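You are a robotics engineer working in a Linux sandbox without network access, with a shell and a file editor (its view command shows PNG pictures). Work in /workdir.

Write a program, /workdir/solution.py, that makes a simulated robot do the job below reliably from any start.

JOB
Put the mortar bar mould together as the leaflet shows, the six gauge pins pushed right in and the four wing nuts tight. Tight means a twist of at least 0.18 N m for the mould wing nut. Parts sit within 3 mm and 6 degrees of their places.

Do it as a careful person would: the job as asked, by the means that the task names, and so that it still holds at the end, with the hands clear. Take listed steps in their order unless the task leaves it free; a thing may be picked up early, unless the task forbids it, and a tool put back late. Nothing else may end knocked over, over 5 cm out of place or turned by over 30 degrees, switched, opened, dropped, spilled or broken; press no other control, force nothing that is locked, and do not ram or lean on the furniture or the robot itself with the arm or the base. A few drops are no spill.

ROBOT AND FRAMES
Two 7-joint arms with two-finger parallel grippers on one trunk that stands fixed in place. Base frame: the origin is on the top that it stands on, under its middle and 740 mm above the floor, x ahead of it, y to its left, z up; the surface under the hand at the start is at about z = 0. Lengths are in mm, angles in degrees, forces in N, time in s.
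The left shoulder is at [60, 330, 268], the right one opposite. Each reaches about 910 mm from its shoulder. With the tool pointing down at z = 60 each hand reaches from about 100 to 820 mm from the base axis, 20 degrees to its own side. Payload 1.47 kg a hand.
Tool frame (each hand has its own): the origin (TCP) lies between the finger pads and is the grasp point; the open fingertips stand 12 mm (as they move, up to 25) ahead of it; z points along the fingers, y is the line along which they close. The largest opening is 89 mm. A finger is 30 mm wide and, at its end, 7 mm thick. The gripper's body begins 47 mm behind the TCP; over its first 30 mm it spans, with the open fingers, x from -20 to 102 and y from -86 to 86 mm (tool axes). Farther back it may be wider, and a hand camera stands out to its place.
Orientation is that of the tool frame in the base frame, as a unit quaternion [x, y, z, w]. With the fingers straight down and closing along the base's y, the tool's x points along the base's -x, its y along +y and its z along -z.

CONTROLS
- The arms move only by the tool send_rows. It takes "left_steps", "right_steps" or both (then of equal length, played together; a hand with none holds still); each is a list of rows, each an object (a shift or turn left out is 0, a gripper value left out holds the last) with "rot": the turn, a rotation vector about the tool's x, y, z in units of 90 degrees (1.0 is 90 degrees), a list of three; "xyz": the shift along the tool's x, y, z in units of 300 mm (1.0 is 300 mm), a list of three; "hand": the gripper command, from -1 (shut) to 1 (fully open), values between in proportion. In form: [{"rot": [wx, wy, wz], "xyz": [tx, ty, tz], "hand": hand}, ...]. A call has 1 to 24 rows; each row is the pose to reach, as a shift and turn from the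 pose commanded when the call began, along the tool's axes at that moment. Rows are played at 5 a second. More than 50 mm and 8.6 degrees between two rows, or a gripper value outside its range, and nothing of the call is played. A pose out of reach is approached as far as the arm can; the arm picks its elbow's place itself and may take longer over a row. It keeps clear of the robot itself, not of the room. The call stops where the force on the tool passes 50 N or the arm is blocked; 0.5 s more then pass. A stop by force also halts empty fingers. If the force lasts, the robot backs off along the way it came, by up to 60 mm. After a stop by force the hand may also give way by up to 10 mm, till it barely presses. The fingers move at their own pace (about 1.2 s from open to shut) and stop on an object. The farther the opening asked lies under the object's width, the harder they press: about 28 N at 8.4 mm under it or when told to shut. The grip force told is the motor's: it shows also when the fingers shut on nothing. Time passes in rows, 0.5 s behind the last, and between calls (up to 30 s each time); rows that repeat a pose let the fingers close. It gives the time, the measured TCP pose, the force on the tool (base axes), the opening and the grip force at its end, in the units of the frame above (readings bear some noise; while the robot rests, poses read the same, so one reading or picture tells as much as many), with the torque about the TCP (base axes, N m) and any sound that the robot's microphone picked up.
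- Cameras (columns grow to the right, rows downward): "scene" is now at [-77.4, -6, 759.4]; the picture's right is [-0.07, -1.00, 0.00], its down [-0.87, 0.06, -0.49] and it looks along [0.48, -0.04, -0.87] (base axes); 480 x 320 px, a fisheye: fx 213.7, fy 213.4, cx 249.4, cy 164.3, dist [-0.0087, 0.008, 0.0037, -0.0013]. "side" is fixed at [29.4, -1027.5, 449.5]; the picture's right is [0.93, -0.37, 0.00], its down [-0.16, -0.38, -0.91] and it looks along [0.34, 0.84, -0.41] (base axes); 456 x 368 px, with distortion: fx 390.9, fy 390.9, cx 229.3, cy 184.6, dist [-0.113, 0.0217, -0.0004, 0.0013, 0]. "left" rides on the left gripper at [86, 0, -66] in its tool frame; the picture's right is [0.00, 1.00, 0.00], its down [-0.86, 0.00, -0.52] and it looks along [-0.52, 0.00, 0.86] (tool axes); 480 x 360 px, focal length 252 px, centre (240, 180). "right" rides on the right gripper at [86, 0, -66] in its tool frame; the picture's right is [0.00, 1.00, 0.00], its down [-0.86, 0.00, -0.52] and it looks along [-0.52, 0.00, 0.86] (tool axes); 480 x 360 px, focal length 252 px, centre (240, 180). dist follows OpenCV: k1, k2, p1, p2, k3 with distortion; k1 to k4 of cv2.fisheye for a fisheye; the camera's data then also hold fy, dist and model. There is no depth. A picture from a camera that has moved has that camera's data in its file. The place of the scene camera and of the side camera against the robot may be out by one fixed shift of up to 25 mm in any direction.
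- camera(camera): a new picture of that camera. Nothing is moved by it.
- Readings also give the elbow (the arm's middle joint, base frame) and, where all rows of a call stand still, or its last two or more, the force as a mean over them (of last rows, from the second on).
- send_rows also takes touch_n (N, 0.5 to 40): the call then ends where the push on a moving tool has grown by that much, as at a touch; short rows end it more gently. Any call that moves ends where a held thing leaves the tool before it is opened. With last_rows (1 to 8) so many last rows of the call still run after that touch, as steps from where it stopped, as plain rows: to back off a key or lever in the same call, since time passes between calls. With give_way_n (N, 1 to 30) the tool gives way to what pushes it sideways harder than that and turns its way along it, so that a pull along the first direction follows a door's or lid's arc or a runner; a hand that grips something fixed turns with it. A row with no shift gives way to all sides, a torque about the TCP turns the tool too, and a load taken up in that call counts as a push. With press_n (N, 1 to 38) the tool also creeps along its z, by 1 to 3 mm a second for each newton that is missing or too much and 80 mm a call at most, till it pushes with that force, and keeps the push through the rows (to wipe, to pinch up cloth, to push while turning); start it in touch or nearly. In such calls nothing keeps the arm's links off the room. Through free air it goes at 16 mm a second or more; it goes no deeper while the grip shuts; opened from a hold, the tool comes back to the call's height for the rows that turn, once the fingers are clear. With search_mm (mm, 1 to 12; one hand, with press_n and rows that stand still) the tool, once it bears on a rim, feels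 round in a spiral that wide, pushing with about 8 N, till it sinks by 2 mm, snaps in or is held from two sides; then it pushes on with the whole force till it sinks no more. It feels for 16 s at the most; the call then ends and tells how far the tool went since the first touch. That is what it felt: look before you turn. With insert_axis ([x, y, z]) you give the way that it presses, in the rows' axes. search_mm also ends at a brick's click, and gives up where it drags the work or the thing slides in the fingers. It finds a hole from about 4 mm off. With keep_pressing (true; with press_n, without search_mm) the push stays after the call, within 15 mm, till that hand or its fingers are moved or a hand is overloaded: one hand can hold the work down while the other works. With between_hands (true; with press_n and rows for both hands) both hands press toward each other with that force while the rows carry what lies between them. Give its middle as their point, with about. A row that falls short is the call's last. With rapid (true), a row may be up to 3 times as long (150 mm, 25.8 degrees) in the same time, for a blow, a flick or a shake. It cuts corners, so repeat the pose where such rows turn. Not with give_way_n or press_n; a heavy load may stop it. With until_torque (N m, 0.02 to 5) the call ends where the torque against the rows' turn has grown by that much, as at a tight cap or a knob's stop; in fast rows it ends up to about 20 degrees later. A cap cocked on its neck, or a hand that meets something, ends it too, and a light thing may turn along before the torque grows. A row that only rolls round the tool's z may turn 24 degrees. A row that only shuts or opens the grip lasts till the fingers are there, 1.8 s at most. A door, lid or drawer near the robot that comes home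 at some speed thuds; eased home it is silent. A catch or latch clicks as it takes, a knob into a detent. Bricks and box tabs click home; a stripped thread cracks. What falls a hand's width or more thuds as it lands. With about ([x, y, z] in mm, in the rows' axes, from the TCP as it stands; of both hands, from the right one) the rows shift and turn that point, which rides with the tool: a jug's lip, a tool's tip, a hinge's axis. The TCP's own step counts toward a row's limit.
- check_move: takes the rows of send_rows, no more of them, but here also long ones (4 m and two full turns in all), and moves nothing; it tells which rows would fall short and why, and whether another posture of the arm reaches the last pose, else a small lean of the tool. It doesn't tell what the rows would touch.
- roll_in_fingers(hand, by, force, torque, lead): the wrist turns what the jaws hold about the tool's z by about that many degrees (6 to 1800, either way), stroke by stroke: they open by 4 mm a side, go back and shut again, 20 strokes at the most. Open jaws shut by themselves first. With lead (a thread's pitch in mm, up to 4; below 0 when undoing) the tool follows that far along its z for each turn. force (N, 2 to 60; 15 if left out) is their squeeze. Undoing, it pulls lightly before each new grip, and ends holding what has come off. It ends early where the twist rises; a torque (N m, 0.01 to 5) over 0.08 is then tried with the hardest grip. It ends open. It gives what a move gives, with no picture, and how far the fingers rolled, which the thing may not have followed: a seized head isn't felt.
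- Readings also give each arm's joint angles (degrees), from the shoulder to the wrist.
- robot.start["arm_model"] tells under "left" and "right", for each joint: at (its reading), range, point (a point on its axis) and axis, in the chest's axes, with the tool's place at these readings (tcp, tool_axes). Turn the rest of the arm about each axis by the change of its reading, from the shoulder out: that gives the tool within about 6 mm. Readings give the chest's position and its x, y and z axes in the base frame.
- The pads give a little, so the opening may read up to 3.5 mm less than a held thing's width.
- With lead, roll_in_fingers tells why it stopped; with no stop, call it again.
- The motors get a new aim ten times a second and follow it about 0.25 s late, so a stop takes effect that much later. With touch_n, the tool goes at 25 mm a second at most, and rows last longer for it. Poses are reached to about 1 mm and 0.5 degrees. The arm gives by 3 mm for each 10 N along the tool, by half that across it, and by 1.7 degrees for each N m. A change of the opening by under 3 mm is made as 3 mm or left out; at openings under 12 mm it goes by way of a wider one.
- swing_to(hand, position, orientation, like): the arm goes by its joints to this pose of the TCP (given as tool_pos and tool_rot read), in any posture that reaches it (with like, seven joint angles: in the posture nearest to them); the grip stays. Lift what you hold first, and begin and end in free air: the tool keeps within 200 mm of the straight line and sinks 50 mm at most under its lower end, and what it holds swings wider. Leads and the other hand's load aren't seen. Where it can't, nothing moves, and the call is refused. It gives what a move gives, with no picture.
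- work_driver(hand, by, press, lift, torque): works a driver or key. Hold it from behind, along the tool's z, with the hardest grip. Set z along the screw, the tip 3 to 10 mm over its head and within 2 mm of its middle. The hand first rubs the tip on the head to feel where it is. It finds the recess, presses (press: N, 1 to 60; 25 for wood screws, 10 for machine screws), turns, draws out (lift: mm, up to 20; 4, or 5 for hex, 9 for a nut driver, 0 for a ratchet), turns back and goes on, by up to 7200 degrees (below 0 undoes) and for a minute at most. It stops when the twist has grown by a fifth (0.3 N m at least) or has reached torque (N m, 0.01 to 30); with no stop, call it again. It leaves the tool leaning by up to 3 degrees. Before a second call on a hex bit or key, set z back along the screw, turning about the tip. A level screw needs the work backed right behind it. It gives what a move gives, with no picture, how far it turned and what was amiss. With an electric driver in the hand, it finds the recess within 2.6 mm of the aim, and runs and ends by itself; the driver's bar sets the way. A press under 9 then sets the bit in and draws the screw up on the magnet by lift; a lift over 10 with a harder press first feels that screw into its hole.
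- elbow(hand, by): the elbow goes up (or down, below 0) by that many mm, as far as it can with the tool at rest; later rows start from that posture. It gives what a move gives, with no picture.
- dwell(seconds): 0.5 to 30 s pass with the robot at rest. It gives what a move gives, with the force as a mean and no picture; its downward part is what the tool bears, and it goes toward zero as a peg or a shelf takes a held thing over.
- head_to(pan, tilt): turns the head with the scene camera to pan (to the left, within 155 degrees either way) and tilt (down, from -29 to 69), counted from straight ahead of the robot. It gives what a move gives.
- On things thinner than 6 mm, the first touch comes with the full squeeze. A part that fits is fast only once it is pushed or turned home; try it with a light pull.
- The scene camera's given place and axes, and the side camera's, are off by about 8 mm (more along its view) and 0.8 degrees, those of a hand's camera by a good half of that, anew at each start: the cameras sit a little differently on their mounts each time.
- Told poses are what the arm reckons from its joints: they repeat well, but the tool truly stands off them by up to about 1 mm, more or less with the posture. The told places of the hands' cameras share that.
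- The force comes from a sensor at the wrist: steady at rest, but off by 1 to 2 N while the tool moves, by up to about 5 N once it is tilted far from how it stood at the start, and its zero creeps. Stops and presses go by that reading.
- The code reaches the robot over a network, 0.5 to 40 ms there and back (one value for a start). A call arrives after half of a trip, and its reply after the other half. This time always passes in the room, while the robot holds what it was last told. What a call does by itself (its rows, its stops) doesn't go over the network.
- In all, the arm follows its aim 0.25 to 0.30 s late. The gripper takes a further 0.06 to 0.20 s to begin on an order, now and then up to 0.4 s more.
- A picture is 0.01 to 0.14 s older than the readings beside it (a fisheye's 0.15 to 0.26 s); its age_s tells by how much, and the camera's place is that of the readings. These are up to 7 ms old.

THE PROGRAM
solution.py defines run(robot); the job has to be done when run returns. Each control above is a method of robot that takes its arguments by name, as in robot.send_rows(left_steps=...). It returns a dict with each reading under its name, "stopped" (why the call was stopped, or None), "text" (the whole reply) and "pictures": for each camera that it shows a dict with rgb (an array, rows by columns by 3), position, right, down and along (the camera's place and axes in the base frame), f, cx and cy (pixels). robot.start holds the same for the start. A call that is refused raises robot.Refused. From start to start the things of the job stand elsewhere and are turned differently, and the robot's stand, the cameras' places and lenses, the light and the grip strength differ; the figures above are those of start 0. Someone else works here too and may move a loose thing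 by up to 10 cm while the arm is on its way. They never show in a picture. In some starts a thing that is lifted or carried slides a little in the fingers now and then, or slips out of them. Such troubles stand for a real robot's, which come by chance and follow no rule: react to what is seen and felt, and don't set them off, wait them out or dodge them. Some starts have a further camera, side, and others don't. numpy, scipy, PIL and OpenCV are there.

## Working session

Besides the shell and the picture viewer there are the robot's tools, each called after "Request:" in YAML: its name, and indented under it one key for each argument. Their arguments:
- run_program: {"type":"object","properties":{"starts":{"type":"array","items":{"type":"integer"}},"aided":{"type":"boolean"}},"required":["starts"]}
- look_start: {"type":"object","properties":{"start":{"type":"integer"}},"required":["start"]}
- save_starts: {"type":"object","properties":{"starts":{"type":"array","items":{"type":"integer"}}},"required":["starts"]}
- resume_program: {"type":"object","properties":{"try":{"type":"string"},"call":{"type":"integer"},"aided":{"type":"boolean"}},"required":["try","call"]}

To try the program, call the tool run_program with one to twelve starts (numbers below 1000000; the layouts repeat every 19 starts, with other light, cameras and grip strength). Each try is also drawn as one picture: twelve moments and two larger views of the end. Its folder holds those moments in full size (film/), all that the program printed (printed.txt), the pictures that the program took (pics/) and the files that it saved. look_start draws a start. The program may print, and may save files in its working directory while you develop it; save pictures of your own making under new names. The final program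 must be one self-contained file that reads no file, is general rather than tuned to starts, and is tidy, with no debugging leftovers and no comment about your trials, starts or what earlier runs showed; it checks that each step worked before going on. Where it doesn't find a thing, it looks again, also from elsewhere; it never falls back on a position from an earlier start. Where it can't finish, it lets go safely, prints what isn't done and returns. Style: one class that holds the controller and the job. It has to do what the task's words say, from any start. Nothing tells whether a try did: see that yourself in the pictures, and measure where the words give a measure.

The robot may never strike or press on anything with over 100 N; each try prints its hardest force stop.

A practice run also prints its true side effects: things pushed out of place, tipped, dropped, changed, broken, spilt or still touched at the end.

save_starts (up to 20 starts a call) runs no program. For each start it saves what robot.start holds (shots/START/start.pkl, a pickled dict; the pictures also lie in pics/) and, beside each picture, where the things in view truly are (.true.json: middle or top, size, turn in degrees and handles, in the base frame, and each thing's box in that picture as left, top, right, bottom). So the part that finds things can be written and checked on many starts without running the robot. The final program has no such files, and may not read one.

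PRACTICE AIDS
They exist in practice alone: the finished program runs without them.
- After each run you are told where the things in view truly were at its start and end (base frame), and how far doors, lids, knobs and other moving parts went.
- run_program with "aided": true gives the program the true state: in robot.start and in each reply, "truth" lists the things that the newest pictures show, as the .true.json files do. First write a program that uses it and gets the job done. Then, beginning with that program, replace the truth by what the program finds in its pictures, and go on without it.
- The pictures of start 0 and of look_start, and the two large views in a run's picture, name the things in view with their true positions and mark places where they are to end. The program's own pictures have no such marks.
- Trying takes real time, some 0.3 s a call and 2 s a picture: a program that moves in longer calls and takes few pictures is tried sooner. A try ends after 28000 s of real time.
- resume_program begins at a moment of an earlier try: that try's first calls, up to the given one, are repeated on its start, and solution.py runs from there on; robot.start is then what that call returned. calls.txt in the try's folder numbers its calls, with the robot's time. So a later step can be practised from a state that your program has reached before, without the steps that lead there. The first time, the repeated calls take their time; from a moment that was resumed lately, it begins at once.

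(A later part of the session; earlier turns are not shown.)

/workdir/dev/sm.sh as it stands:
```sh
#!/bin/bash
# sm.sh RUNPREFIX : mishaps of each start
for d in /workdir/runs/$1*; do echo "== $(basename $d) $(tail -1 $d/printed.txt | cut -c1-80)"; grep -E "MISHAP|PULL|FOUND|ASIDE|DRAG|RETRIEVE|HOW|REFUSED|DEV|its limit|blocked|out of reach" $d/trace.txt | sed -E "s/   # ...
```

Request:
run_program:
  starts: [5,10,4,7,8,11,12,13]
  aided: true

```text
start 5: the program ran to its end; ended at 1691 s after 936 calls; force stops 0; side effects: none; picture: runs/041_start5/film.png
truly, at the start (base frame, mm): mould base middle [287.0, 239.0, 33.0], turned -161.0 degrees; end plate middle [572.0, 330.0, 20.0], turned 38.0 degrees; gauge pin middle [642.0, 391.0, 7.0], turned -132.0 degrees; gauge pin middle [719.0, 341.0, 7.0], turned 148.0 degrees; gauge pin middle [649.0, 214.0, 7.0], turned -150.0 degrees; mould wall middle [378.0, 489.0, 20.0], turned 140.0 degrees; mould wall middle [522.0, 547.0, 20.0], turned -120.0 degrees; end plate middle [401.0, 101.0, 20.0], turned -54.0 degrees; gauge pin middle [183.0, 19.0, 7.0], turned 65.0 degrees; gauge pin middle [213.0, -57.0, 7.0], turned 39.0 degrees; mould wall middle [120.0, 136.0, 20.0], turned 121.0 degrees; mould wall middle [75.0, -167.0, 20.0], turned 164.0 degrees; mould wing nut middle [455.0, 71.0, 6.0], turned 54.0 degrees; mould wing nut middle [517.0, 205.0, 6.0], turned -70.0 degrees; mould wing nut middle [281.0, -23.0, 6.0], turned 131.0 degrees; mould wing nut middle [264.0, -72.0, 6.0], turned 178.0 degrees
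truly, at the end (base frame, mm): mould base middle [318.0, 248.0, 33.0], turned -177.0 degrees; end plate middle [403.0, 253.0, 32.0], turned -177.0 degrees; gauge pin middle [227.0, 293.0, 32.0], turned 3.0 degrees; gauge pin middle [233.0, 193.0, 32.0], turned 3.0 degrees; gauge pin middle [230.0, 243.0, 32.0], turned 3.0 degrees; mould wall middle [319.0, 223.0, 32.0], turned -177.0 degrees; mould wall middle [322.0, 173.0, 32.0], turned -177.0 degrees; end plate middle [233.0, 243.0, 32.0], turned 3.0 degrees; gauge pin middle [403.0, 303.0, 32.0], turned -177.0 degrees; gauge pin middle [409.0, 203.0, 32.0], turned -177.0 degrees; gauge pin middle [406.0, 253.0, 32.0], turned -177.0 degrees; mould wall middle [314.0, 323.0, 32.0], turned 3.0 degrees; mould wall middle [316.0, 273.0, 32.0], turned -177.0 degrees; mould wing nut middle [227.0, 334.0, 63.0], turned -38.0 degrees; mould wing nut middle [409.0, 162.0, 63.0], turned -63.0 degrees; mould wing nut middle [399.0, 344.0, 63.0], turned -56.0 degrees
The mould is assembled and its nuts are tight.

start 10: the program ran to its end; ended at 3069 s after 1188 calls; force stops 0; side effects: none; picture: runs/041_start10/film.png
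truly, at the start (base frame, mm): mould base middle [286.0, 255.0, 33.0], turned 7.0 degrees; end plate middle [202.0, 490.0, 20.0], turned -22.0 degrees; gauge pin middle [444.0, 374.0, 7.0], turned -139.0 degrees; gauge pin middle [362.0, 478.0, 7.0], turned 144.0 degrees; gauge pin middle [597.0, 435.0, 7.0], turned -157.0 degrees; mould wall middle [474.0, 621.0, 20.0], turned 49.0 degrees; mould wall middle [333.0, 622.0, 20.0], turned -92.0 degrees; end plate middle [377.0, 84.0, 20.0], turned -97.0 degrees; gauge pin middle [311.0, -35.0, 7.0], turned 90.0 degrees; gauge pin middle [387.0, -67.0, 7.0], turned 87.0 degrees; gauge pin middle [390.0, 8.0, 7.0], turned -28.0 degrees; mould wall middle [187.0, -137.0, 20.0], turned 82.0 degrees; mould wall middle [464.0, -213.0, 20.0], turned -58.0 degrees; mould wing nut middle [443.0, 247.0, 6.0], turned 144.0 degrees; mould wing nut middle [480.0, 323.0, 11.0], turned -36.0 degrees; mould wing nut middle [507.0, 123.0, 11.0], turned -97.0 degrees
truly, at the end (base frame, mm): mould base middle [287.0, 254.0, 33.0], turned 6.0 degrees; end plate middle [202.0, 244.0, 32.0], turned 6.0 degrees; gauge pin middle [199.0, 244.0, 32.0], turned 7.0 degrees; gauge pin middle [368.0, 314.0, 32.0], turned -174.0 degrees; gauge pin middle [318.0, -79.0, 7.0], turned 141.0 degrees; mould wall middle [289.0, 229.0, 32.0], turned 6.0 degrees; mould wall middle [284.0, 279.0, 32.0], turned -174.0 degrees; end plate middle [372.0, 263.0, 32.0], turned -174.0 degrees; gauge pin middle [374.0, 264.0, 32.0], turned -173.0 degrees; gauge pin middle [380.0, 214.0, 32.0], turned -174.0 degrees; gauge pin middle [205.0, 194.0, 32.0], turned 6.0 degrees; mould wall middle [278.0, 328.0, 32.0], turned -174.0 degrees; mould wall middle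 [295.0, 179.0, 32.0], turned 6.0 degrees; mould wing nut middle [443.0, 247.0, 6.0], turned 144.0 degrees; mould wing nut middle [480.0, 323.0, 11.0], turned -36.0 degrees; mould wing nut middle [507.0, 123.0, 11.0], turned -97.0 degrees
Not done: 1 x pin not fitted, 4 x nut not fitted, pins not checked, 4 x nut not tight

start 4: the program ran to its end; ended at 1540 s after 836 calls; force stops 0; side effects: none; picture: runs/041_start4/film.png
truly, at the start (base frame, mm): mould base middle [344.0, -61.0, 33.0], turned 107.0 degrees; end plate middle [99.0, 152.0, 20.0], turned -40.0 degrees; gauge pin middle [362.0, 173.0, 7.0], turned -169.0 degrees; gauge pin middle [525.0, 147.0, 7.0], turned -91.0 degrees; gauge pin middle [458.0, 134.0, 7.0], turned -102.0 degrees; mould wall middle [288.0, 230.0, 20.0], turned -95.0 degrees; mould wall middle [509.0, 290.0, 20.0], turned -77.0 degrees; end plate middle [336.0, -223.0, 20.0], turned 87.0 degrees; gauge pin middle [393.0, -310.0, 7.0], turned -22.0 degrees; gauge pin middle [369.0, -362.0, 7.0], turned -123.0 degrees; gauge pin middle [452.0, -380.0, 7.0], turned 128.0 degrees; mould wall middle [215.0, -366.0, 20.0], turned 109.0 degrees; mould wall middle [539.0, -496.0, 20.0], turned -158.0 degrees; mould wing nut middle [412.0, 105.0, 11.0], turned -112.0 degrees; mould wing nut middle [533.0, 86.0, 6.0], turned 162.0 degrees; mould wing nut middle [535.0, -151.0, 6.0], turned -113.0 degrees
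truly, at the end (base frame, mm): mould base middle [345.0, -61.0, 33.0], turned 107.0 degrees; end plate middle [320.0, 21.0, 32.0], turned -73.0 degrees; gauge pin middle [370.0, -145.0, 32.0], turned 107.0 degrees; gauge pin middle [366.0, 38.0, 32.0], turned -72.0 degrees; gauge pin middle [323.0, -160.0, 32.0], turned 107.0 degrees; mould wall middle [416.0, -39.0, 32.0], turned -73.0 degrees; mould wall middle [273.0, -83.0, 32.0], turned 107.0 degrees; end plate middle [369.0, -143.0, 32.0], turned 107.0 degrees; gauge pin middle [271.0, 9.0, 32.0], turned -73.0 degrees; gauge pin middle [319.0, 23.0, 32.0], turned -72.0 degrees; gauge pin middle [418.0, -131.0, 32.0], turned 107.0 degrees; mould wall middle [321.0, -68.0, 32.0], turned -73.0 degrees; mould wall middle [369.0, -54.0, 32.0], turned -73.0 degrees; mould wing nut middle [406.0, 48.0, 63.0], turned -137.0 degrees; mould wing nut middle [232.0, -5.0, 63.0], turned 9.0 degrees; mould wing nut middle [283.0, -170.0, 63.0], turned -145.0 degrees
The mould is assembled and its nuts are tight.

start 7: the program ran to its end; ended at 1498 s after 832 calls; force stops 0; side effects: none; picture: runs/041_start7/film.png
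truly, at the start (base frame, mm): mould base middle [356.0, -48.0, 33.0], turned -164.0 degrees; end plate middle [318.0, 156.0, 20.0], turned -116.0 degrees; gauge pin middle [286.0, 403.0, 7.0], turned 26.0 degrees; gauge pin middle [461.0, 152.0, 7.0], turned -99.0 degrees; gauge pin middle [503.0, 295.0, 7.0], turned -84.0 degrees; mould wall middle [207.0, 426.0, 20.0], turned 88.0 degrees; mould wall middle [303.0, 278.0, 20.0], turned -161.0 degrees; end plate middle [237.0, -258.0, 20.0], turned 55.0 degrees; gauge pin middle [385.0, -262.0, 7.0], turned 138.0 degrees; gauge pin middle [466.0, -250.0, 7.0], turned 103.0 degrees; gauge pin middle [602.0, -309.0, 7.0], turned -97.0 degrees; mould wall middle [265.0, -417.0, 20.0], turned 160.0 degrees; mould wall middle [462.0, -415.0, 20.0], turned 136.0 degrees; mould wing nut middle [476.0, 231.0, 6.0], turned 3.0 degrees; mould wing nut middle [523.0, 162.0, 6.0], turned 30.0 degrees; mould wing nut middle [526.0, -117.0, 11.0], turned -93.0 degrees
truly, at the end (base frame, mm): mould base middle [356.0, -48.0, 33.0], turned -164.0 degrees; end plate middle [438.0, -25.0, 32.0], turned -164.0 degrees; gauge pin middle [271.0, -72.0, 32.0], turned 15.0 degrees; gauge pin middle [454.0, -73.0, 32.0], turned -163.0 degrees; gauge pin middle [284.0, -120.0, 32.0], turned 16.0 degrees; mould wall middle [362.0, -72.0, 32.0], turned 16.0 degrees; mould wall middle [335.0, 24.0, 32.0], turned -164.0 degrees; end plate middle [273.0, -71.0, 32.0], turned 16.0 degrees; gauge pin middle [441.0, -24.0, 32.0], turned -163.0 degrees; gauge pin middle [427.0, 24.0, 32.0], turned -164.0 degrees; gauge pin middle [257.0, -24.0, 32.0], turned 15.0 degrees; mould wall middle [349.0, -24.0, 32.0], turned -164.0 degrees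; mould wall middle [376.0, -120.0, 32.0], turned -164.0 degrees; mould wing nut middle [463.0, -112.0, 63.0], turned -160.0 degrees; mould wing nut middle [414.0, 63.0, 63.0], turned -48.0 degrees; mould wing nut middle [248.0, 16.0, 63.0], turned -78.0 degrees
The mould is assembled and its nuts are tight.

start 8: the program ran to its end; ended at 1547 s after 861 calls; force stops 0; side effects: none; picture: runs/041_start8/film.png
truly, at the start (base frame, mm): mould base middle [324.0, -47.0, 33.0], turned -87.0 degrees; end plate middle [139.0, 147.0, 20.0], turned 173.0 degrees; gauge pin middle [417.0, 328.0, 7.0], turned 43.0 degrees; gauge pin middle [449.0, 216.0, 7.0], turned -109.0 degrees; gauge pin middle [421.0, 161.0, 7.0], turned 20.0 degrees; mould wall middle [275.0, 149.0, 20.0], turned 157.0 degrees; mould wall middle [292.0, 300.0, 20.0], turned 112.0 degrees; end plate middle [538.0, -411.0, 20.0], turned -6.0 degrees; gauge pin middle [286.0, -358.0, 7.0], turned 70.0 degrees; gauge pin middle [283.0, -286.0, 7.0], turned 57.0 degrees; gauge pin middle [363.0, -308.0, 7.0], turned 165.0 degrees; mould wall middle [100.0, -186.0, 20.0], turned -83.0 degrees; mould wall middle [222.0, -279.0, 20.0], turned 87.0 degrees; mould wing nut middle [478.0, 121.0, 6.0], turned 116.0 degrees; mould wing nut middle [508.0, 212.0, 6.0], turned 88.0 degrees; mould wing nut middle [389.0, -207.0, 6.0], turned -83.0 degrees
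truly, at the end (base frame, mm): mould base middle [324.0, -47.0, 33.0], turned -87.0 degrees; end plate middle [320.0, 38.0, 32.0], turned -87.0 degrees; gauge pin middle [378.0, -133.0, 32.0], turned 93.0 degrees; gauge pin middle [370.0, 43.0, 32.0], turned -88.0 degrees; gauge pin middle [320.0, 41.0, 32.0], turned -88.0 degrees; mould wall middle [399.0, -44.0, 32.0], turned 93.0 degrees; mould wall middle [249.0, -51.0, 32.0], turned -87.0 degrees; end plate middle [328.0, -133.0, 32.0], turned 93.0 degrees; gauge pin middle [279.0, -138.0, 32.0], turned 92.0 degrees; gauge pin middle [329.0, -136.0, 32.0], turned 93.0 degrees; gauge pin middle [270.0, 38.0, 32.0], turned -88.0 degrees; mould wall middle [299.0, -49.0, 32.0], turned 93.0 degrees; mould wall middle [349.0, -46.0, 32.0], turned 93.0 degrees; mould wing nut middle [229.0, 34.0, 63.0], turned 55.0 degrees; mould wing nut middle [411.0, 43.0, 63.0], turned -67.0 degrees; mould wing nut middle [237.0, -138.0, 63.0], turned 81.0 degrees
The mould is assembled and its nuts are tight.

start 11: the program ran to its end; ended at 1149 s after 645 calls; force stops 0; side effects: none; picture: runs/041_start11/film.png
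truly, at the start (base frame, mm): mould base middle [373.0, -220.0, 33.0], turned -55.0 degrees; end plate middle [289.0, -13.0, 20.0], turned -45.0 degrees; gauge pin middle [109.0, -25.0, 7.0], turned 169.0 degrees; gauge pin middle [157.0, 48.0, 7.0], turned -55.0 degrees; mould wall middle [207.0, 61.0, 20.0], turned 141.0 degrees; mould wall middle [305.0, -61.0, 20.0], turned 51.0 degrees; end plate middle [534.0, -288.0, 20.0], turned 143.0 degrees; gauge pin middle [543.0, -437.0, 7.0], turned 78.0 degrees; gauge pin middle [607.0, -364.0, 7.0], turned -94.0 degrees; gauge pin middle [696.0, -270.0, 7.0], turned 161.0 degrees; mould wall middle [444.0, -537.0, 20.0], turned -152.0 degrees; mould wall middle [631.0, -437.0, 20.0], turned -148.0 degrees; mould wing nut middle [458.0, -11.0, 6.0], turned -99.0 degrees; mould wing nut middle [354.0, 213.0, 6.0], turned -136.0 degrees; mould wing nut middle [545.0, -112.0, 11.0], turned -70.0 degrees; mould wing nut middle [671.0, -205.0, 6.0], turned 18.0 degrees
truly, at the end (base frame, mm): mould base middle [373.0, -220.0, 33.0], turned -55.0 degrees; end plate middle [421.0, -291.0, 32.0], turned 125.0 degrees; gauge pin middle [282.0, -176.0, 32.0], turned -55.0 degrees; gauge pin middle [324.0, -147.0, 32.0], turned -55.0 degrees; gauge pin middle [381.0, -322.0, 32.0], turned 124.0 degrees; mould wall middle [394.0, -206.0, 32.0], turned 124.0 degrees; mould wall middle [352.0, -234.0, 32.0], turned -56.0 degrees; end plate middle [325.0, -149.0, 32.0], turned -55.0 degrees; gauge pin middle [464.0, -265.0, 32.0], turned 126.0 degrees; gauge pin middle [365.0, -119.0, 32.0], turned -55.0 degrees; gauge pin middle [422.0, -293.0, 32.0], turned 124.0 degrees; mould wall middle [435.0, -178.0, 32.0], turned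 -56.0 degrees; mould wall middle [311.0, -263.0, 32.0], turned -56.0 degrees; mould wing nut middle [458.0, -11.0, 6.0], turned -99.0 degrees; mould wing nut middle [354.0, 213.0, 6.0], turned -136.0 degrees; mould wing nut middle [545.0, -112.0, 11.0], turned -70.0 degrees
Giving up: advance did not succeed
Not done: 1 x pin not fitted, 4 x nut not fitted, pins not checked, 4 x nut not tight

start 12: the program ran to its end; ended at 1630 s after 886 calls; force stops 0; side effects: none; picture: runs/041_start12/film.png
truly, at the start (base frame, mm): mould base middle [322.0, 200.0, 33.0], turned 117.0 degrees; end plate middle [343.0, 422.0, 20.0], turned -138.0 degrees; gauge pin middle [535.0, 326.0, 7.0], turned 48.0 degrees; gauge pin middle [601.0, 430.0, 7.0], turned 127.0 degrees; gauge pin middle [643.0, 341.0, 7.0], turned 126.0 degrees; mould wall middle [494.0, 454.0, 20.0], turned -98.0 degrees; mould wall middle [510.0, 248.0, 20.0], turned 127.0 degrees; end plate middle [180.0, 51.0, 20.0], turned 44.0 degrees; gauge pin middle [159.0, -94.0, 7.0], turned 50.0 degrees; mould wall middle [-61.0, 171.0, 20.0], turned 162.0 degrees; mould wall middle [82.0, -130.0, 20.0], turned 131.0 degrees; mould wing nut middle [526.0, 154.0, 11.0], turned -128.0 degrees; mould wing nut middle [728.0, 197.0, 6.0], turned -157.0 degrees; mould wing nut middle [388.0, 34.0, 6.0], turned -127.0 degrees; mould wing nut middle [333.0, -27.0, 6.0], turned -71.0 degrees; mould leaflet middle [522.0, -70.0, 133.0], turned -137.0 degrees
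truly, at the end (base frame, mm): mould base middle [315.0, 173.0, 33.0], turned 129.0 degrees; end plate middle [369.0, 107.0, 32.0], turned 129.0 degrees; gauge pin middle [332.0, 73.0, 32.0], turned 129.0 degrees; gauge pin middle [371.0, 105.0, 32.0], turned 130.0 degrees; gauge pin middle [410.0, 137.0, 32.0], turned 130.0 degrees; mould wall middle [373.0, 220.0, 32.0], turned -51.0 degrees; mould wall middle [334.0, 189.0, 32.0], turned 129.0 degrees; end plate middle [260.0, 239.0, 32.0], turned -51.0 degrees; gauge pin middle [220.0, 209.0, 32.0], turned -51.0 degrees; gauge pin middle [298.0, 273.0, 32.0], turned -51.0 degrees; gauge pin middle [259.0, 241.0, 32.0], turned -51.0 degrees; mould wall middle [295.0, 157.0, 32.0], turned 129.0 degrees; mould wall middle [257.0, 125.0, 32.0], turned 129.0 degrees; mould wing nut middle [440.0, 164.0, 63.0], turned 175.0 degrees; mould wing nut middle [299.0, 48.0, 63.0], turned 108.0 degrees; mould wing nut middle [190.0, 181.0, 63.0], turned 141.0 degrees
The mould is assembled and its nuts are tight.

start 13: the program ran to its end; ended at 1464 s after 831 calls; force stops 0; side effects: none; picture: runs/041_start13/film.png
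truly, at the start (base frame, mm): mould base middle [341.0, 1.0, 33.0], turned -95.0 degrees; end plate middle [236.0, 302.0, 20.0], turned 10.0 degrees; gauge pin middle [298.0, 283.0, 7.0], turned 128.0 degrees; gauge pin middle [409.0, 224.0, 7.0], turned -112.0 degrees; gauge pin middle [457.0, 263.0, 7.0], turned 111.0 degrees; mould wall middle [347.0, 400.0, 20.0], turned 51.0 degrees; mould wall middle [114.0, 175.0, 20.0], turned 76.0 degrees; end plate middle [385.0, -164.0, 20.0], turned 102.0 degrees; gauge pin middle [228.0, -199.0, 7.0], turned 170.0 degrees; gauge pin middle [382.0, -276.0, 7.0], turned 119.0 degrees; gauge pin middle [483.0, -299.0, 7.0], turned 124.0 degrees; mould wall middle [469.0, -390.0, 20.0], turned -157.0 degrees; mould wall middle [93.0, -146.0, 20.0], turned 151.0 degrees; mould wing nut middle [508.0, 182.0, 6.0], turned -41.0 degrees; mould wing nut middle [541.0, 311.0, 6.0], turned -150.0 degrees; mould wing nut middle [488.0, -73.0, 11.0], turned -104.0 degrees
truly, at the end (base frame, mm): mould base middle [341.0, 1.0, 33.0], turned -95.0 degrees; end plate middle [349.0, 86.0, 32.0], turned -95.0 degrees; gauge pin middle [383.0, -91.0, 32.0], turned 85.0 degrees; gauge pin middle [399.0, 84.0, 32.0], turned -96.0 degrees; gauge pin middle [333.0, -86.0, 32.0], turned 85.0 degrees; mould wall middle [366.0, -1.0, 32.0], turned -95.0 degrees; mould wall middle [316.0, 4.0, 32.0], turned -95.0 degrees; end plate middle [333.0, -84.0, 32.0], turned 85.0 degrees; gauge pin middle [283.0, -82.0, 32.0], turned 85.0 degrees; gauge pin middle [300.0, 94.0, 32.0], turned -95.0 degrees; gauge pin middle [349.0, 89.0, 32.0], turned -95.0 degrees; mould wall middle [416.0, -6.0, 32.0], turned -95.0 degrees; mould wall middle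 [267.0, 8.0, 32.0], turned 85.0 degrees; mould wing nut middle [242.0, -76.0, 63.0], turned 74.0 degrees; mould wing nut middle [439.0, 79.0, 63.0], turned -48.0 degrees; mould wing nut middle [424.0, -93.0, 63.0], turned -145.0 degrees
The mould is assembled and its nuts are tight.
```

```bash
cd /workdir/dev; N=16 ./sm.sh 041
```

```text
== 041_start10 Not done: 1 x pin not fitted, 4 x nut not fitted, pins not checked, 4 x nut not 
1 2 swing_to left 0 {} t 6.1 [377.0, 282.5, 652.0]  88.7 0.0 q [70, 2, -63, 36, -1, 132, 91] (DEV, [-20, 0, 21, -1, -1, 0, 1])
1 4 swing_to right 0 {} t 10.5 [376.4, -283.9, 652.1]  88.7 0.2 q [13, 0, -2, 37, -4, 132, -88] (DEV, [-77, -2, 82, 0, -4, 0, 2])
1 25 swing_to right 0 {} t 36.1 [376.5, -283.8, 652.3]  16.0 0.0 q [76, 1, -67, 37, -3, 132, 92] (DEV, [-14, -1, 17, 0, -3, 0, 2])
1 PULL left 2 [ 23. -31. 0.] [ 27. -27.] -2 0 [50 t=74.7]
1 FOUND [285.5 255.5] 6.8 err[ -0.5 0.5 -32.9] yaw-0.2 tilt0 [63 t=123.7]
1 PULL left 2 [ 23. -31. 0.] [ 27. -27.] -2 0 [63 t=123.7]
1 FOUND [285.2 255.5] 6.8 err[ -0.8 0.5 -32.9] yaw-0.2 tilt0 [76 t=170.6]
1 PULL left 2 [ 23. -31. 0.] [ 27. -27.] -2 0 [76 t=170.6]
1 FOUND [285.4 255.5] 6.8 err[ -0.6 0.5 -32.9] yaw-0.2 tilt0 [89 t=217.0]
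1 PULL left 2 [ 23. -31. 0.] [ 27. -27.] -2 0 [89 t=217.0]
1 FOUND [286.1 254.1] 6.5 err[ -0.9 0.1 -32.9] yaw-0.5 tilt0 [102 t=264.3]
1 PULL left 2 [ 23. -31. 0.] [ 27. -27.] -2 0 [102 t=264.3]
1 FOUND [286.4 254.7] 6.5 err[ -0.6 0.7 -33. ] yaw-0.5 tilt0 [115 t=311.1]
1 PULL left 2 [ 23. -31. 0.] [ 26. -27.] -2 0 [115 t=311.1]
1 FOUND [286. 254.8] 6.5 err[ -1. 0.8 -32.9] yaw-0.5 tilt0 [128 t=358.5]
1 ASIDE plate False 1 [176 t=437.4]
== 041_start11 Not done: 1 x pin not fitted, 4 x nut not fitted, pins not checked, 4 x nut not 
1 2 swing_to left 0 {} t 4.8 [376.3, 283.4, 652.5]  88.9 0.1 q [-7, 0, 18, 37, -4, 132, -88] (DEV, [-97, -2, 102, 0, -4, 0, 2])
1 4 swing_to right 0 {} t 10.7 [376.6, -283.5, 652.0]  88.9 0.1 q [67, 1, -59, 37, -2, 132, 91] (DEV, [-23, -1, 25, 0, -2, 0, 1])
1 11 swing_to right 0 {} t 20.0 [376.2, -119.5, 239.3]  88.9 0.2 q [50, -2, -5, 118, -20, 86, 141] (DEV, [5, 0, -5, 0, 0, 0, 0])
1 22 swing_to right 0 {} t 35.1 [376.4, -282.9, 651.7]  16.0 0.0 q [86, -2, -71, 38, -7, 131, -86] (DEV, [-4, -4, 13, 1, -7, -1, 4])
1 41 swing_to left 0 {} t 63.2 [205.5, 14.2, 231.5]  88.1 0.0 q [75, -24, 1, 141, -20, 65, 87] (DEV, [-4, 0, 3, 0, 1, -1, -2])
1 48 swing_to left 0 {} t 75.5 [376.3, 283.1, 651.1]  88.1 0.1 q [73, 0, -60, 38, -5, 132, -87] (DEV, [-17, -2, 24, 1, -5, 0, 3])
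1 58 swing_to right 0 {} t 100.4 [532.5, -288.8, 137.9]  56.2 0.0 q [17, 3, -15, 132, 16, 39, 117] (DEV, [-7, 0, 7, 0, 0, 0, 0])
1 69 swing_to right 0 {} t 114.0 [363.2, -149.5, 126.8]  12.1 27.8 q [36, -4, -4, 138, -1, 59, -2] (DEV, [4, 0, -4, 0, 0, 0, 0])
1 142 swing_to right 0 {} t 242.0 [484.7, -302.8, 145.4]  10.1 27.9 q [-10, -4, 12, 137, 10, 44, 79] (DEV, [-9, 0, 9, 0, 1, 0, -1])
1 198 swing_to right 0 {} t 343.7 [306.2, -57.5, 137.8]  55.8 0.0 q [44, -3, 4, 135, 0, 61, -3] (DEV, [-4, 0, 4, 0, 0, 0, 0])
1 277 swing_to right 0 {} t 473.8 [464.8, -267.6, 121.8]  16.0 18.3 q [-2, -4, 10, 141, 4, 40, 59] (DEV, [-10, 0, 10, 0, 1, 0, -1])
1 ASIDE pin False 1 [410 t=706.4]
1 411 swing_to right 0 {} t 714.5 [326.9, -3.0, 129.4]  16.0 17.9 q [52, 5, -9, 128, 22, 58, 49] (DEV, [9, 0, -9, 0, 1, 0, -1])
1 418 swing_to right 0 {} t 725.1 [336.2, -5.7, 125.1]  51.5 0.1 q [54, 0, -4, 135, 0, 45, 69] (DEV, [5, 0, -4, 0, 0, 0, 0])
1 MISHAP the pin did not go in) [deliver, insert_pin]
1 ASIDE pin True 2 [468 t=830.8]
== 041_start12 The mould is assembled and its nuts are tight.
1 2 swing_to left 0 {} t 5.9 [376.2, 283.3, 652.3]  88.8 0.1 q [69, 1, -60, 37, -2, 132, 91] (DEV, [-21, -1, 24, 0, -2, 0, 1])
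1 4 swing_to right 0 {} t 10.4 [376.6, -283.3, 651.9]  88.8 0.0 q [20, 0, -9, 38, -4, 132, -88] (DEV, [-70, -2, 75, 0, -4, 0, 2])
1 24 swing_to right 0 {} t 37.4 [376.6, -284.1, 652.0]  15.9 0.1 q [81, 1, -73, 37, -2, 132, 91] (DEV, [-9, -1, 11, 0, -2, 0, 1])
1 40 swing_to left 0 {} t 60.8 [493.1, 349.1, 250.5]  88.0 0.1 q [-6, 1, -4, 111, 14, 80, -134] (DEV, [4, 0, -4, 0, 0, 0, 0])
1 42 swing_to left 0 {} t 64.4 [257.4, 10.5, 226.4]  88.0 0.2 q [21, 2, 22, 117, 23, 89, -142] (DEV, [-22, 0, 22, 0, -1, 0, 1])
1 50 swing_to left 0 {} t 79.1 [399.7, 604.3, 250.7]  88.0 0.0 q [-24, -8, -6, 123, -21, 66, 99] (DEV, [6, 0, -6, 0, -1, 0, 1])
1 PULL right 3 [-18. -55. 0.] [ -9. -24.] 15 0 [54 t=85.6]
1 56 swing_to left 0 {} t 119.3 [376.3, 283.8, 652.2]  88.0 0.0 q [75, 1, -66, 37, -2, 132, -89] (DEV, [-15, -1, 18, 0, -2, 0, 1])
1 FOUND [314.6 172.2] 129.4 err[ -0.4 -0.8 -33. ] yaw0.4 tilt0 [70 t=141.8]
1 72 swing_to right 0 {} t 151.7 [177.9, 52.6, 137.9]  55.5 0.0 q [66, -1, 12, 134, -12, 55, -49] (DEV, [-12, 0, 12, 0, 0, 0, 0])
1 108 swing_to right 0 {} t 215.7 [376.9, -284.0, 652.7]  36.0 0.0 q [83, 1, -74, 37, -2, 132, 30] (DEV, [-7, -1, 10, 0, -2, 0, 1])
1 148 swing_to left 0 {} t 290.2 [491.9, 452.3, 138.5]  56.0 0.1 q [1, 1, -13, 133, -16, 43, -98] (DEV, [12, 0, -13, 0, 0, 0, -1])
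1 159 swing_to left 0 {} t 303.1 [374.2, 181.5, 126.0]  10.0 27.6 q [24, -6, 4, 140, -5, 58, -19] (DEV, [-5, 0, 4, 0, 0, 0, 0])
1 191 swing_to left 0 {} t 360.3 [372.8, 178.1, 126.9]  10.0 28.2 q [22, -6, 6, 140, -4, 57, -20] (DEV, [-6, 0, 6, 0, 1, 0, -1])
1 DRAG wall [244 t=458.6]
1 245 swing_to left 0 {} t 463.4 [438.0, 161.8, 412.6]  35.6 0.0 q [64, -8, -38, 93, 1, 98, -6] (DEV, [-4, 1, 3, 0, 1, 0, -1])
== 041_start13 The mould is assembled and its nuts are tight.
1 2 swing_to left 0 {} t 4.6 [377.5, 283.0, 652.2]  88.8 0.1 q [30, 1, -19, 36, -3, 133, -88] (DEV, [-60, -1, 65, -2, -3, 1, 2])
1 4 swing_to right 0 {} t 8.7 [376.9, -283.8, 651.4]  88.8 0.1 q [66, 0, -56, 37, -3, 132, -88] (DEV, [-24, -2, 28, 0, -3, 0, 2])
1 19 swing_to right 0 {} t 28.6 [302.5, 21.4, 252.8]  16.0 0.0 q [57, -4, 4, 117, -11, 74, 124] (DEV, [-4, 0, 4, 0, 0, 0, 0])
1 22 swing_to right 0 {} t 32.4 [376.7, -284.6, 652.6]  16.0 0.1 q [64, 0, -53, 37, -3, 132, 92] (DEV, [-26, -2, 31, 0, -3, 0, 2])
1 31 swing_to left 0 {} t 45.3 [335.7, -7.9, 252.5]  16.0 0.1 q [50, -3, 6, 116, -11, 73, 120] (DEV, [-6, 0, 6, 0, 0, 0, 0])
1 50 swing_to left 0 {} t 74.6 [227.4, -191.9, 251.0]  87.6 0.1 q [63, 6, 4, 110, 17, 54, -62] (DEV, [-4, 0, 4, 0, 0, 0, 0])
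1 95 swing_to left 0 {} t 157.8 [376.8, 282.8, 652.4]  36.0 0.1 q [79, 2, -73, 36, 0, 132, 44] (DEV, [-11, 0, 11, -1, 0, 0, 0])
1 108 swing_to right 0 {} t 176.2 [436.6, 146.5, 283.9]  12.0 27.6 q [52, 7, 1, 108, -5, 39, 40] (DEV, [-5, 0, 5, 0, -1, 0, 1])
1 167 swing_to right 0 {} t 290.1 [501.8, -116.1, 446.3]  35.6 0.1 q [63, 8, -36, 74, -6, 98, -33] (DEV, [-4, 0, 4, 0, -1, 0, 1])
1 168 swing_to right 0 {} t 291.6 [376.8, -283.2, 652.4]  35.6 0.0 q [69, 0, -58, 37, -4, 132, -31] (DEV, [-21, -2, 26, 0, -4, 0, 2])
1 237 swing_to left 0 {} t 407.5 [376.9, 283.2, 651.5]  35.6 0.1 q [68, 1, -58, 37, -3, 132, -38] (DEV, [-22, -1, 26, 0, -3, 0, 1])
1 323 swing_to right 0 {} t 558.6 [505.9, -188.3, 409.8]  0.0 22.5 q [58, -4, -40, 91, 1, 89, 108] (DEV, [-5, 0, 5, 0, 1, 0, -1])
1 324 swing_to right 0 {} t 560.3 [376.9, -283.0, 652.6]  0.0 22.6 q [51, 0, -40, 37, -4, 132, 92] (DEV, [-39, -2, 44, 0, -4, 0, 2])
1 337 swing_to left 0 {} t 577.1 [283.2, -84.3, 123.6]  16.0 18.4 q [55, 8, 7, 125, -2, 47, -32] (DEV, [-7, 0, 7, 0, -1, 0, 1])
1 351 swing_to left 0 {} t 605.9 [463.3, 242.6, 126.1]  51.6 0.1 q [28, -2, -16, 138, -1, 45, -61] (DEV, [16, 0, -16, 0, -1, 0, 1])
1 ASIDE pin True 1 [360 t=616.5]
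== 041_start4 The mould is assembled and its nuts are tight.
1 2 swing_to left 0 {} t 4.5 [377.5, 283.6, 652.1]  88.8 0.0 q [23, 0, -12, 38, -4, 132, -88] (DEV, [-67, -2, 72, 1, -4, 0, 2])
1 4 swing_to right 0 {} t 8.8 [376.9, -283.9, 651.9]  88.8 0.1 q [60, 0, -49, 37, -4, 132, -88] (DEV, [-30, -2, 35, 0, -4, 0, 2])
1 11 swing_to right 0 {} t 18.2 [397.9, -77.4, 239.1]  88.8 0.0 q [31, 3, -7, 113, 23, 83, -132] (DEV, [7, 0, -7, 0, 0, 0, 0])
1 19 swing_to right 0 {} t 29.6 [328.4, -25.7, 252.7]  15.9 0.1 q [47, -6, 5, 118, -7, 77, 144] (DEV, [-6, 0, 5, 0, 1, 0, 0])
1 22 swing_to right 0 {} t 33.7 [376.1, -284.1, 651.6]  15.9 0.1 q [70, -1, -56, 39, -6, 131, 93] (DEV, [-20, -3, 28, 2, -6, -1, 3])
1 42 swing_to left 0 {} t 63.8 [450.4, 177.4, 228.4]  87.9 0.1 q [43, -6, -4, 128, -39, 70, 117] (DEV, [4, 0, -4, 0, 0, 0, 0])
1 83 swing_to left 0 {} t 138.9 [376.8, 283.3, 651.9]  36.0 0.0 q [84, 1, -74, 37, -3, 132, 66] (DEV, [-6, -1, 10, 0, -3, 0, 2])
1 85 swing_to right 0 {} t 141.8 [378.4, 48.3, 436.9]  56.1 0.0 q [80, 8, -32, 74, 1, 98, 61] (DEV, [4, 0, -4, 0, 0, 0, 0])
1 167 swing_to right 0 {} t 286.4 [337.2, -29.2, 126.0]  9.9 21.9 q [45, 2, 7, 132, -13, 53, -47] (DEV, [-7, 0, 7, 0, 0, 0, 0])
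1 188 swing_to right 0 {} t 331.4 [493.2, -143.2, 428.5]  35.7 0.0 q [33, 1, -6, 84, -7, 94, -52] (DEV, [-34, 0, 35, 0, 0, 0, 0])
1 189 swing_to right 0 {} t 333.7 [376.3, -283.5, 652.4]  35.7 0.1 q [24, 1, -13, 36, -4, 132, -50] (DEV, [-66, -1, 71, 0, -4, 0, 2])
1 191 swing_to left 0 {} t 336.5 [547.7, 251.7, 429.3]  56.1 0.1 q [48, 1, -43, 84, 7, 89, 79] (DEV, [6, 0, -6, 0, 0, 0, 0])
1 192 swing_to left 0 {} t 338.2 [507.3, 291.3, 138.8]  56.1 0.1 q [4, 2, -4, 132, 17, 45, 91] (DEV, [4, 0, -4, 0, 0, 0, 0])
1 269 swing_to left 0 {} t 476.9 [364.3, 40.4, 123.3]  15.9 5.2 q [36, -1, 7, 136, 1, 44, 150] (DEV, [-7, 0, 7, 0, 0, 0, 0])
1 283 swing_to left 0 {} t 505.7 [462.2, 155.7, 125.9]  51.6 0.1 q [32, 2, -9, 132, 0, 45, 101] (DEV, [9, 0, -9, 0, 0, 0, 0])
1 331 swing_to left 0 {} t 596.2 [376.5, 283.7, 653.0]  0.0 17.2 q [84, 0, -73, 37, -4, 132, -9] (DEV, [-6, -2, 11, 0, -4, 0, 2])
== 041_start5 The mould is assembled and its nuts are tight.
1 2 swing_to left 0 {} t 6.0 [376.8, 283.5, 651.8]  88.7 0.1 q [65, 1, -56, 37, -3, 132, 91] (DEV, [-25, -1, 28, 0, -3, 0, 1])
1 4 swing_to right 0 {} t 12.0 [377.1, -283.0, 651.9]  88.7 0.0 q [16, 0, -5, 37, -4, 132, -88] (DEV, [-74, -2, 79, 0, -4, 0, 2])
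1 25 swing_to right 0 {} t 40.1 [377.0, -281.6, 652.2]  16.1 0.0 q [73, -1, -60, 38, -5, 131, 93] (DEV, [-17, -3, 24, 1, -5, -1, 3])
1 41 swing_to left 0 {} t 63.7 [504.1, 365.8, 248.9]  88.0 0.1 q [-6, 4, -6, 108, 14, 80, -135] (DEV, [6, 0, -6, 0, 0, 0, 0])
1 56 swing_to left 0 {} t 90.4 [187.2, -165.2, 249.4]  88.0 0.0 q [58, -1, 12, 119, 17, 52, -59] (DEV, [-13, 0, 12, 0, 0, 0, 0])
1 PULL left 3 [58. 4. 0.] [32. 16.] -13 0 [64 t=100.7]
1 FOUND [312.5 254.2] 6.8 err[ -0.5 0.2 -33. ] yaw-0.2 tilt0 [77 t=150.4]
1 PULL left 3 [ 12. -16. 0.] [ 3. -10.] -5 0 [77 t=150.4]
1 FOUND [317.4 249. ] 3.3 err[ -0.6 1. -33.1] yaw0.3 tilt0 [90 t=190.3]
1 129 swing_to left 0 {} t 265.2 [377.1, 283.3, 651.7]  36.0 0.1 q [58, 0, -47, 37, -4, 132, -58] (DEV, [-32, -2, 37, 0, -4, 0, 2])
1 169 swing_to right 0 {} t 337.7 [376.6, -282.3, 651.5]  36.0 0.0 q [83, 0, -73, 37, -3, 132, -14] (DEV, [-7, -2, 11, 0, -3, 0, 2])
1 270 swing_to left 0 {} t 511.2 [377.4, 283.2, 652.3]  35.6 0.1 q [67, 1, -58, 37, -3, 132, 13] (DEV, [-23, -1, 26, 0, -3, 0, 1])
1 272 swing_to right 0 {} t 515.2 [405.7, 46.1, 428.8]  56.1 0.0 q [96, 2, -52, 85, 7, 85, 56] (DEV, [4, 1, -4, 0, 0, 0, 0])
1 273 swing_to right 0 {} t 517.3 [121.5, 135.6, 138.1]  56.1 0.0 q [109, 2, -29, 134, 14, 36, 128] (DEV, [7, 0, -7, 0, 0, 0, 0])
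1 285 swing_to REFUSED it found no way there; nothing moved [ 76. 54. 0. 54. -13. 68. -103.] [279. 346. 127.]
1 309 swing_to right 0 {} t 581.4 [432.9, -124.0, 512.0]  35.6 0.1 q [84, 22, -57, 55, -18, 123, -104] (DEV, [-2, -1, 4, -1, -2, 1, 1])
== 041_start7 The mould is assembled and its nuts are tight.
1 2 swing_to left 0 {} t 4.9 [377.2, 282.8, 652.0]  88.8 0.0 q [74, 2, -67, 36, 0, 132, -90] (DEV, [-16, 0, 17, -1, 0, 0, 0])
1 4 swing_to right 0 {} t 9.1 [376.6, -284.0, 652.3]  88.8 0.0 q [61, 0, -50, 37, -4, 132, -88] (DEV, [-29, -2, 34, 0, -4, 0, 2])
1 19 swing_to right 0 {} t 29.4 [360.8, -58.5, 252.5]  16.1 0.0 q [41, -6, 5, 119, -8, 76, 139] (DEV, [-5, 0, 5, 0, 1, 0, 0])
1 22 swing_to right 0 {} t 33.3 [376.6, -284.7, 652.5]  16.1 0.0 q [54, 1, -44, 36, -2, 132, 92] (DEV, [-36, -1, 40, -1, -2, 0, 2])
1 27 swing_to left 0 {} t 40.9 [344.7, -31.0, 204.2]  49.9 0.1 q [46, -8, 5, 133, 4, 43, -12] (DEV, [-5, 0, 5, 0, 1, 0, -1])
1 133 swing_to left 0 {} t 222.5 [361.0, 57.8, 125.3]  10.0 28.0 q [33, 2, 4, 132, 12, 54, 46] (DEV, [-4, 0, 4, 0, 0, 0, 0])
1 154 swing_to left 0 {} t 266.2 [477.5, 108.7, 426.6]  35.5 0.1 q [25, 1, 0, 83, 5, 94, 52] (DEV, [-38, 0, 38, 0, -1, 0, 1])
1 155 swing_to left 0 {} t 268.5 [377.1, 283.1, 651.3]  35.5 0.0 q [17, 0, -6, 38, -4, 132, 53] (DEV, [-73, -2, 78, 1, -4, 0, 2])
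1 158 swing_to right 0 {} t 273.4 [466.2, -417.0, 138.1]  55.9 0.0 q [-7, 4, -8, 126, 8, 60, 24] (DEV, [8, 0, -8, 0, 1, 0, -1])
1 168 swing_to right 0 {} t 283.7 [476.5, -322.2, 150.0]  10.0 28.3 q [1, 0, -1, 129, 3, 57, 18] (DEV, [-7, 0, 7, 0, 0, 0, 0])
1 233 swing_to right 0 {} t 395.6 [330.0, -57.0, 125.3]  10.0 28.1 q [1, 3, 41, 130, 5, 61, -156] (DEV, [4, 0, -4, 0, 1, 0, 0])
1 MISHAP the wall has slid in the fingers) [fit_next, deliver]
1 ASIDE wall True 2 [235 t=397.9]
1 236 swing_to right 0 {} t 406.0 [370.4, -15.8, 196.7]  10.0 27.9 q [2, 0, 41, 122, 4, 63, -145] (DEV, [-14, 0, 14, 0, 0, 0, 0])
1 244 swing_to right 0 {} t 418.6 [197.3, 120.1, 137.8]  55.6 0.0 q [72, 5, 5, 127, -17, 46, -91] (DEV, [-5, 0, 5, 0, -1, 0, 0])
1 254 swing_to right 0 {} t 430.2 [315.2, 48.4, 168.0]  10.0 27.7 q [65, 2, -3, 125, -16, 55, -26] (DEV, [6, 0, -6, 0, 0, 0, 0])
== 041_start8 The mould is assembled and its nuts are tight.
1 2 swing_to left 0 {} t 4.7 [376.5, 283.2, 651.3]  88.7 0.1 q [22, 0, -10, 38, -4, 132, -88] (DEV, [-68, -2, 74, 1, -4, 0, 2])
1 4 swing_to right 0 {} t 7.8 [364.2, -235.6, 653.2]  88.7 0.1 q [102, 0, -83, 37, -3, 132, -151] (DEV, [-3, -2, 7, 0, -3, 0, 2])
1 22 swing_to right 0 {} t 32.3 [376.2, -283.7, 652.3]  16.0 0.1 q [80, 1, -71, 37, -2, 132, 91] (DEV, [-10, -1, 13, 0, -2, 0, 1])
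1 31 swing_to left 0 {} t 45.3 [318.6, -57.5, 252.8]  16.0 0.1 q [54, 3, 7, 109, -11, 75, 125] (DEV, [-7, 0, 7, 0, 0, 0, 0])
1 48 swing_to left 0 {} t 70.1 [217.3, -174.4, 225.0]  88.4 0.0 q [59, 0, 6, 126, 46, 42, -88] (DEV, [-5, 0, 6, 0, 0, 0, 0])
1 53 swing_to left 0 {} t 82.1 [376.5, 283.1, 651.4]  88.4 0.1 q [84, -2, -68, 38, -7, 131, -9] (DEV, [-6, -4, 16, 1, -7, -1, 4])
1 66 swing_to right 0 {} t 98.2 [475.3, -180.5, 156.4]  12.1 28.1 q [4, 2, 14, 126, 6, 56, 54] (DEV, [-12, 0, 12, 0, 0, 0, 0])
1 67 swing_to right 0 {} t 100.3 [360.3, -108.4, 125.9]  12.1 27.7 q [11, -2, 22, 135, 8, 58, 25] (DEV, [-22, 0, 22, 0, 1, 0, -1])
1 130 swing_to right 0 {} t 222.3 [274.1, 150.3, 138.5]  56.0 0.0 q [66, 17, 5, 111, -17, 54, -76] (DEV, [-5, 0, 5, 0, -2, 0, 1])
1 196 swing_to right 0 {} t 338.9 [376.4, -283.4, 652.6]  35.6 0.0 q [55, 1, -47, 36, -2, 133, -28] (DEV, [-35, -1, 37, -1, -2, 1, 1])
1 312 swing_to left 0 {} t 550.7 [456.8, 236.5, 126.3]  51.7 0.0 q [19, -3, -6, 139, -1, 44, 85] (DEV, [6, 0, -6, 0, -1, 0, 1])
1 322 swing_to left 0 {} t 562.8 [370.4, 45.3, 123.0]  16.0 18.1 q [25, 0, 17, 136, 1, 44, 134] (DEV, [-17, 0, 17, 0, 0, 0, 0])
1 343 swing_to left 0 {} t 609.9 [498.0, 148.9, 415.7]  0.0 22.7 q [52, -2, -30, 89, 2, 89, 108] (DEV, [-5, 0, 5, 0, 0, 0, 0])
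1 344 swing_to left 0 {} t 611.6 [376.4, 282.8, 652.3]  0.0 22.7 q [44, 0, -32, 38, -4, 132, 92] (DEV, [-46, -2, 52, 1, -4, 0, 2])
1 381 swing_to right 0 {} t 671.2 [272.1, 39.8, 122.6]  16.0 16.5 q [52, 2, 7, 133, 4, 47, -37] (DEV, [-7, 0, 7, 0, 0, 0, 0])
1 395 swing_to right 0 {} t 700.7 [376.9, -283.2, 651.6]  0.0 22.6 q [53, 0, -41, 38, -4, 132, -30] (DEV, [-37, -2, 43, 1, -4, 0, 2])
```

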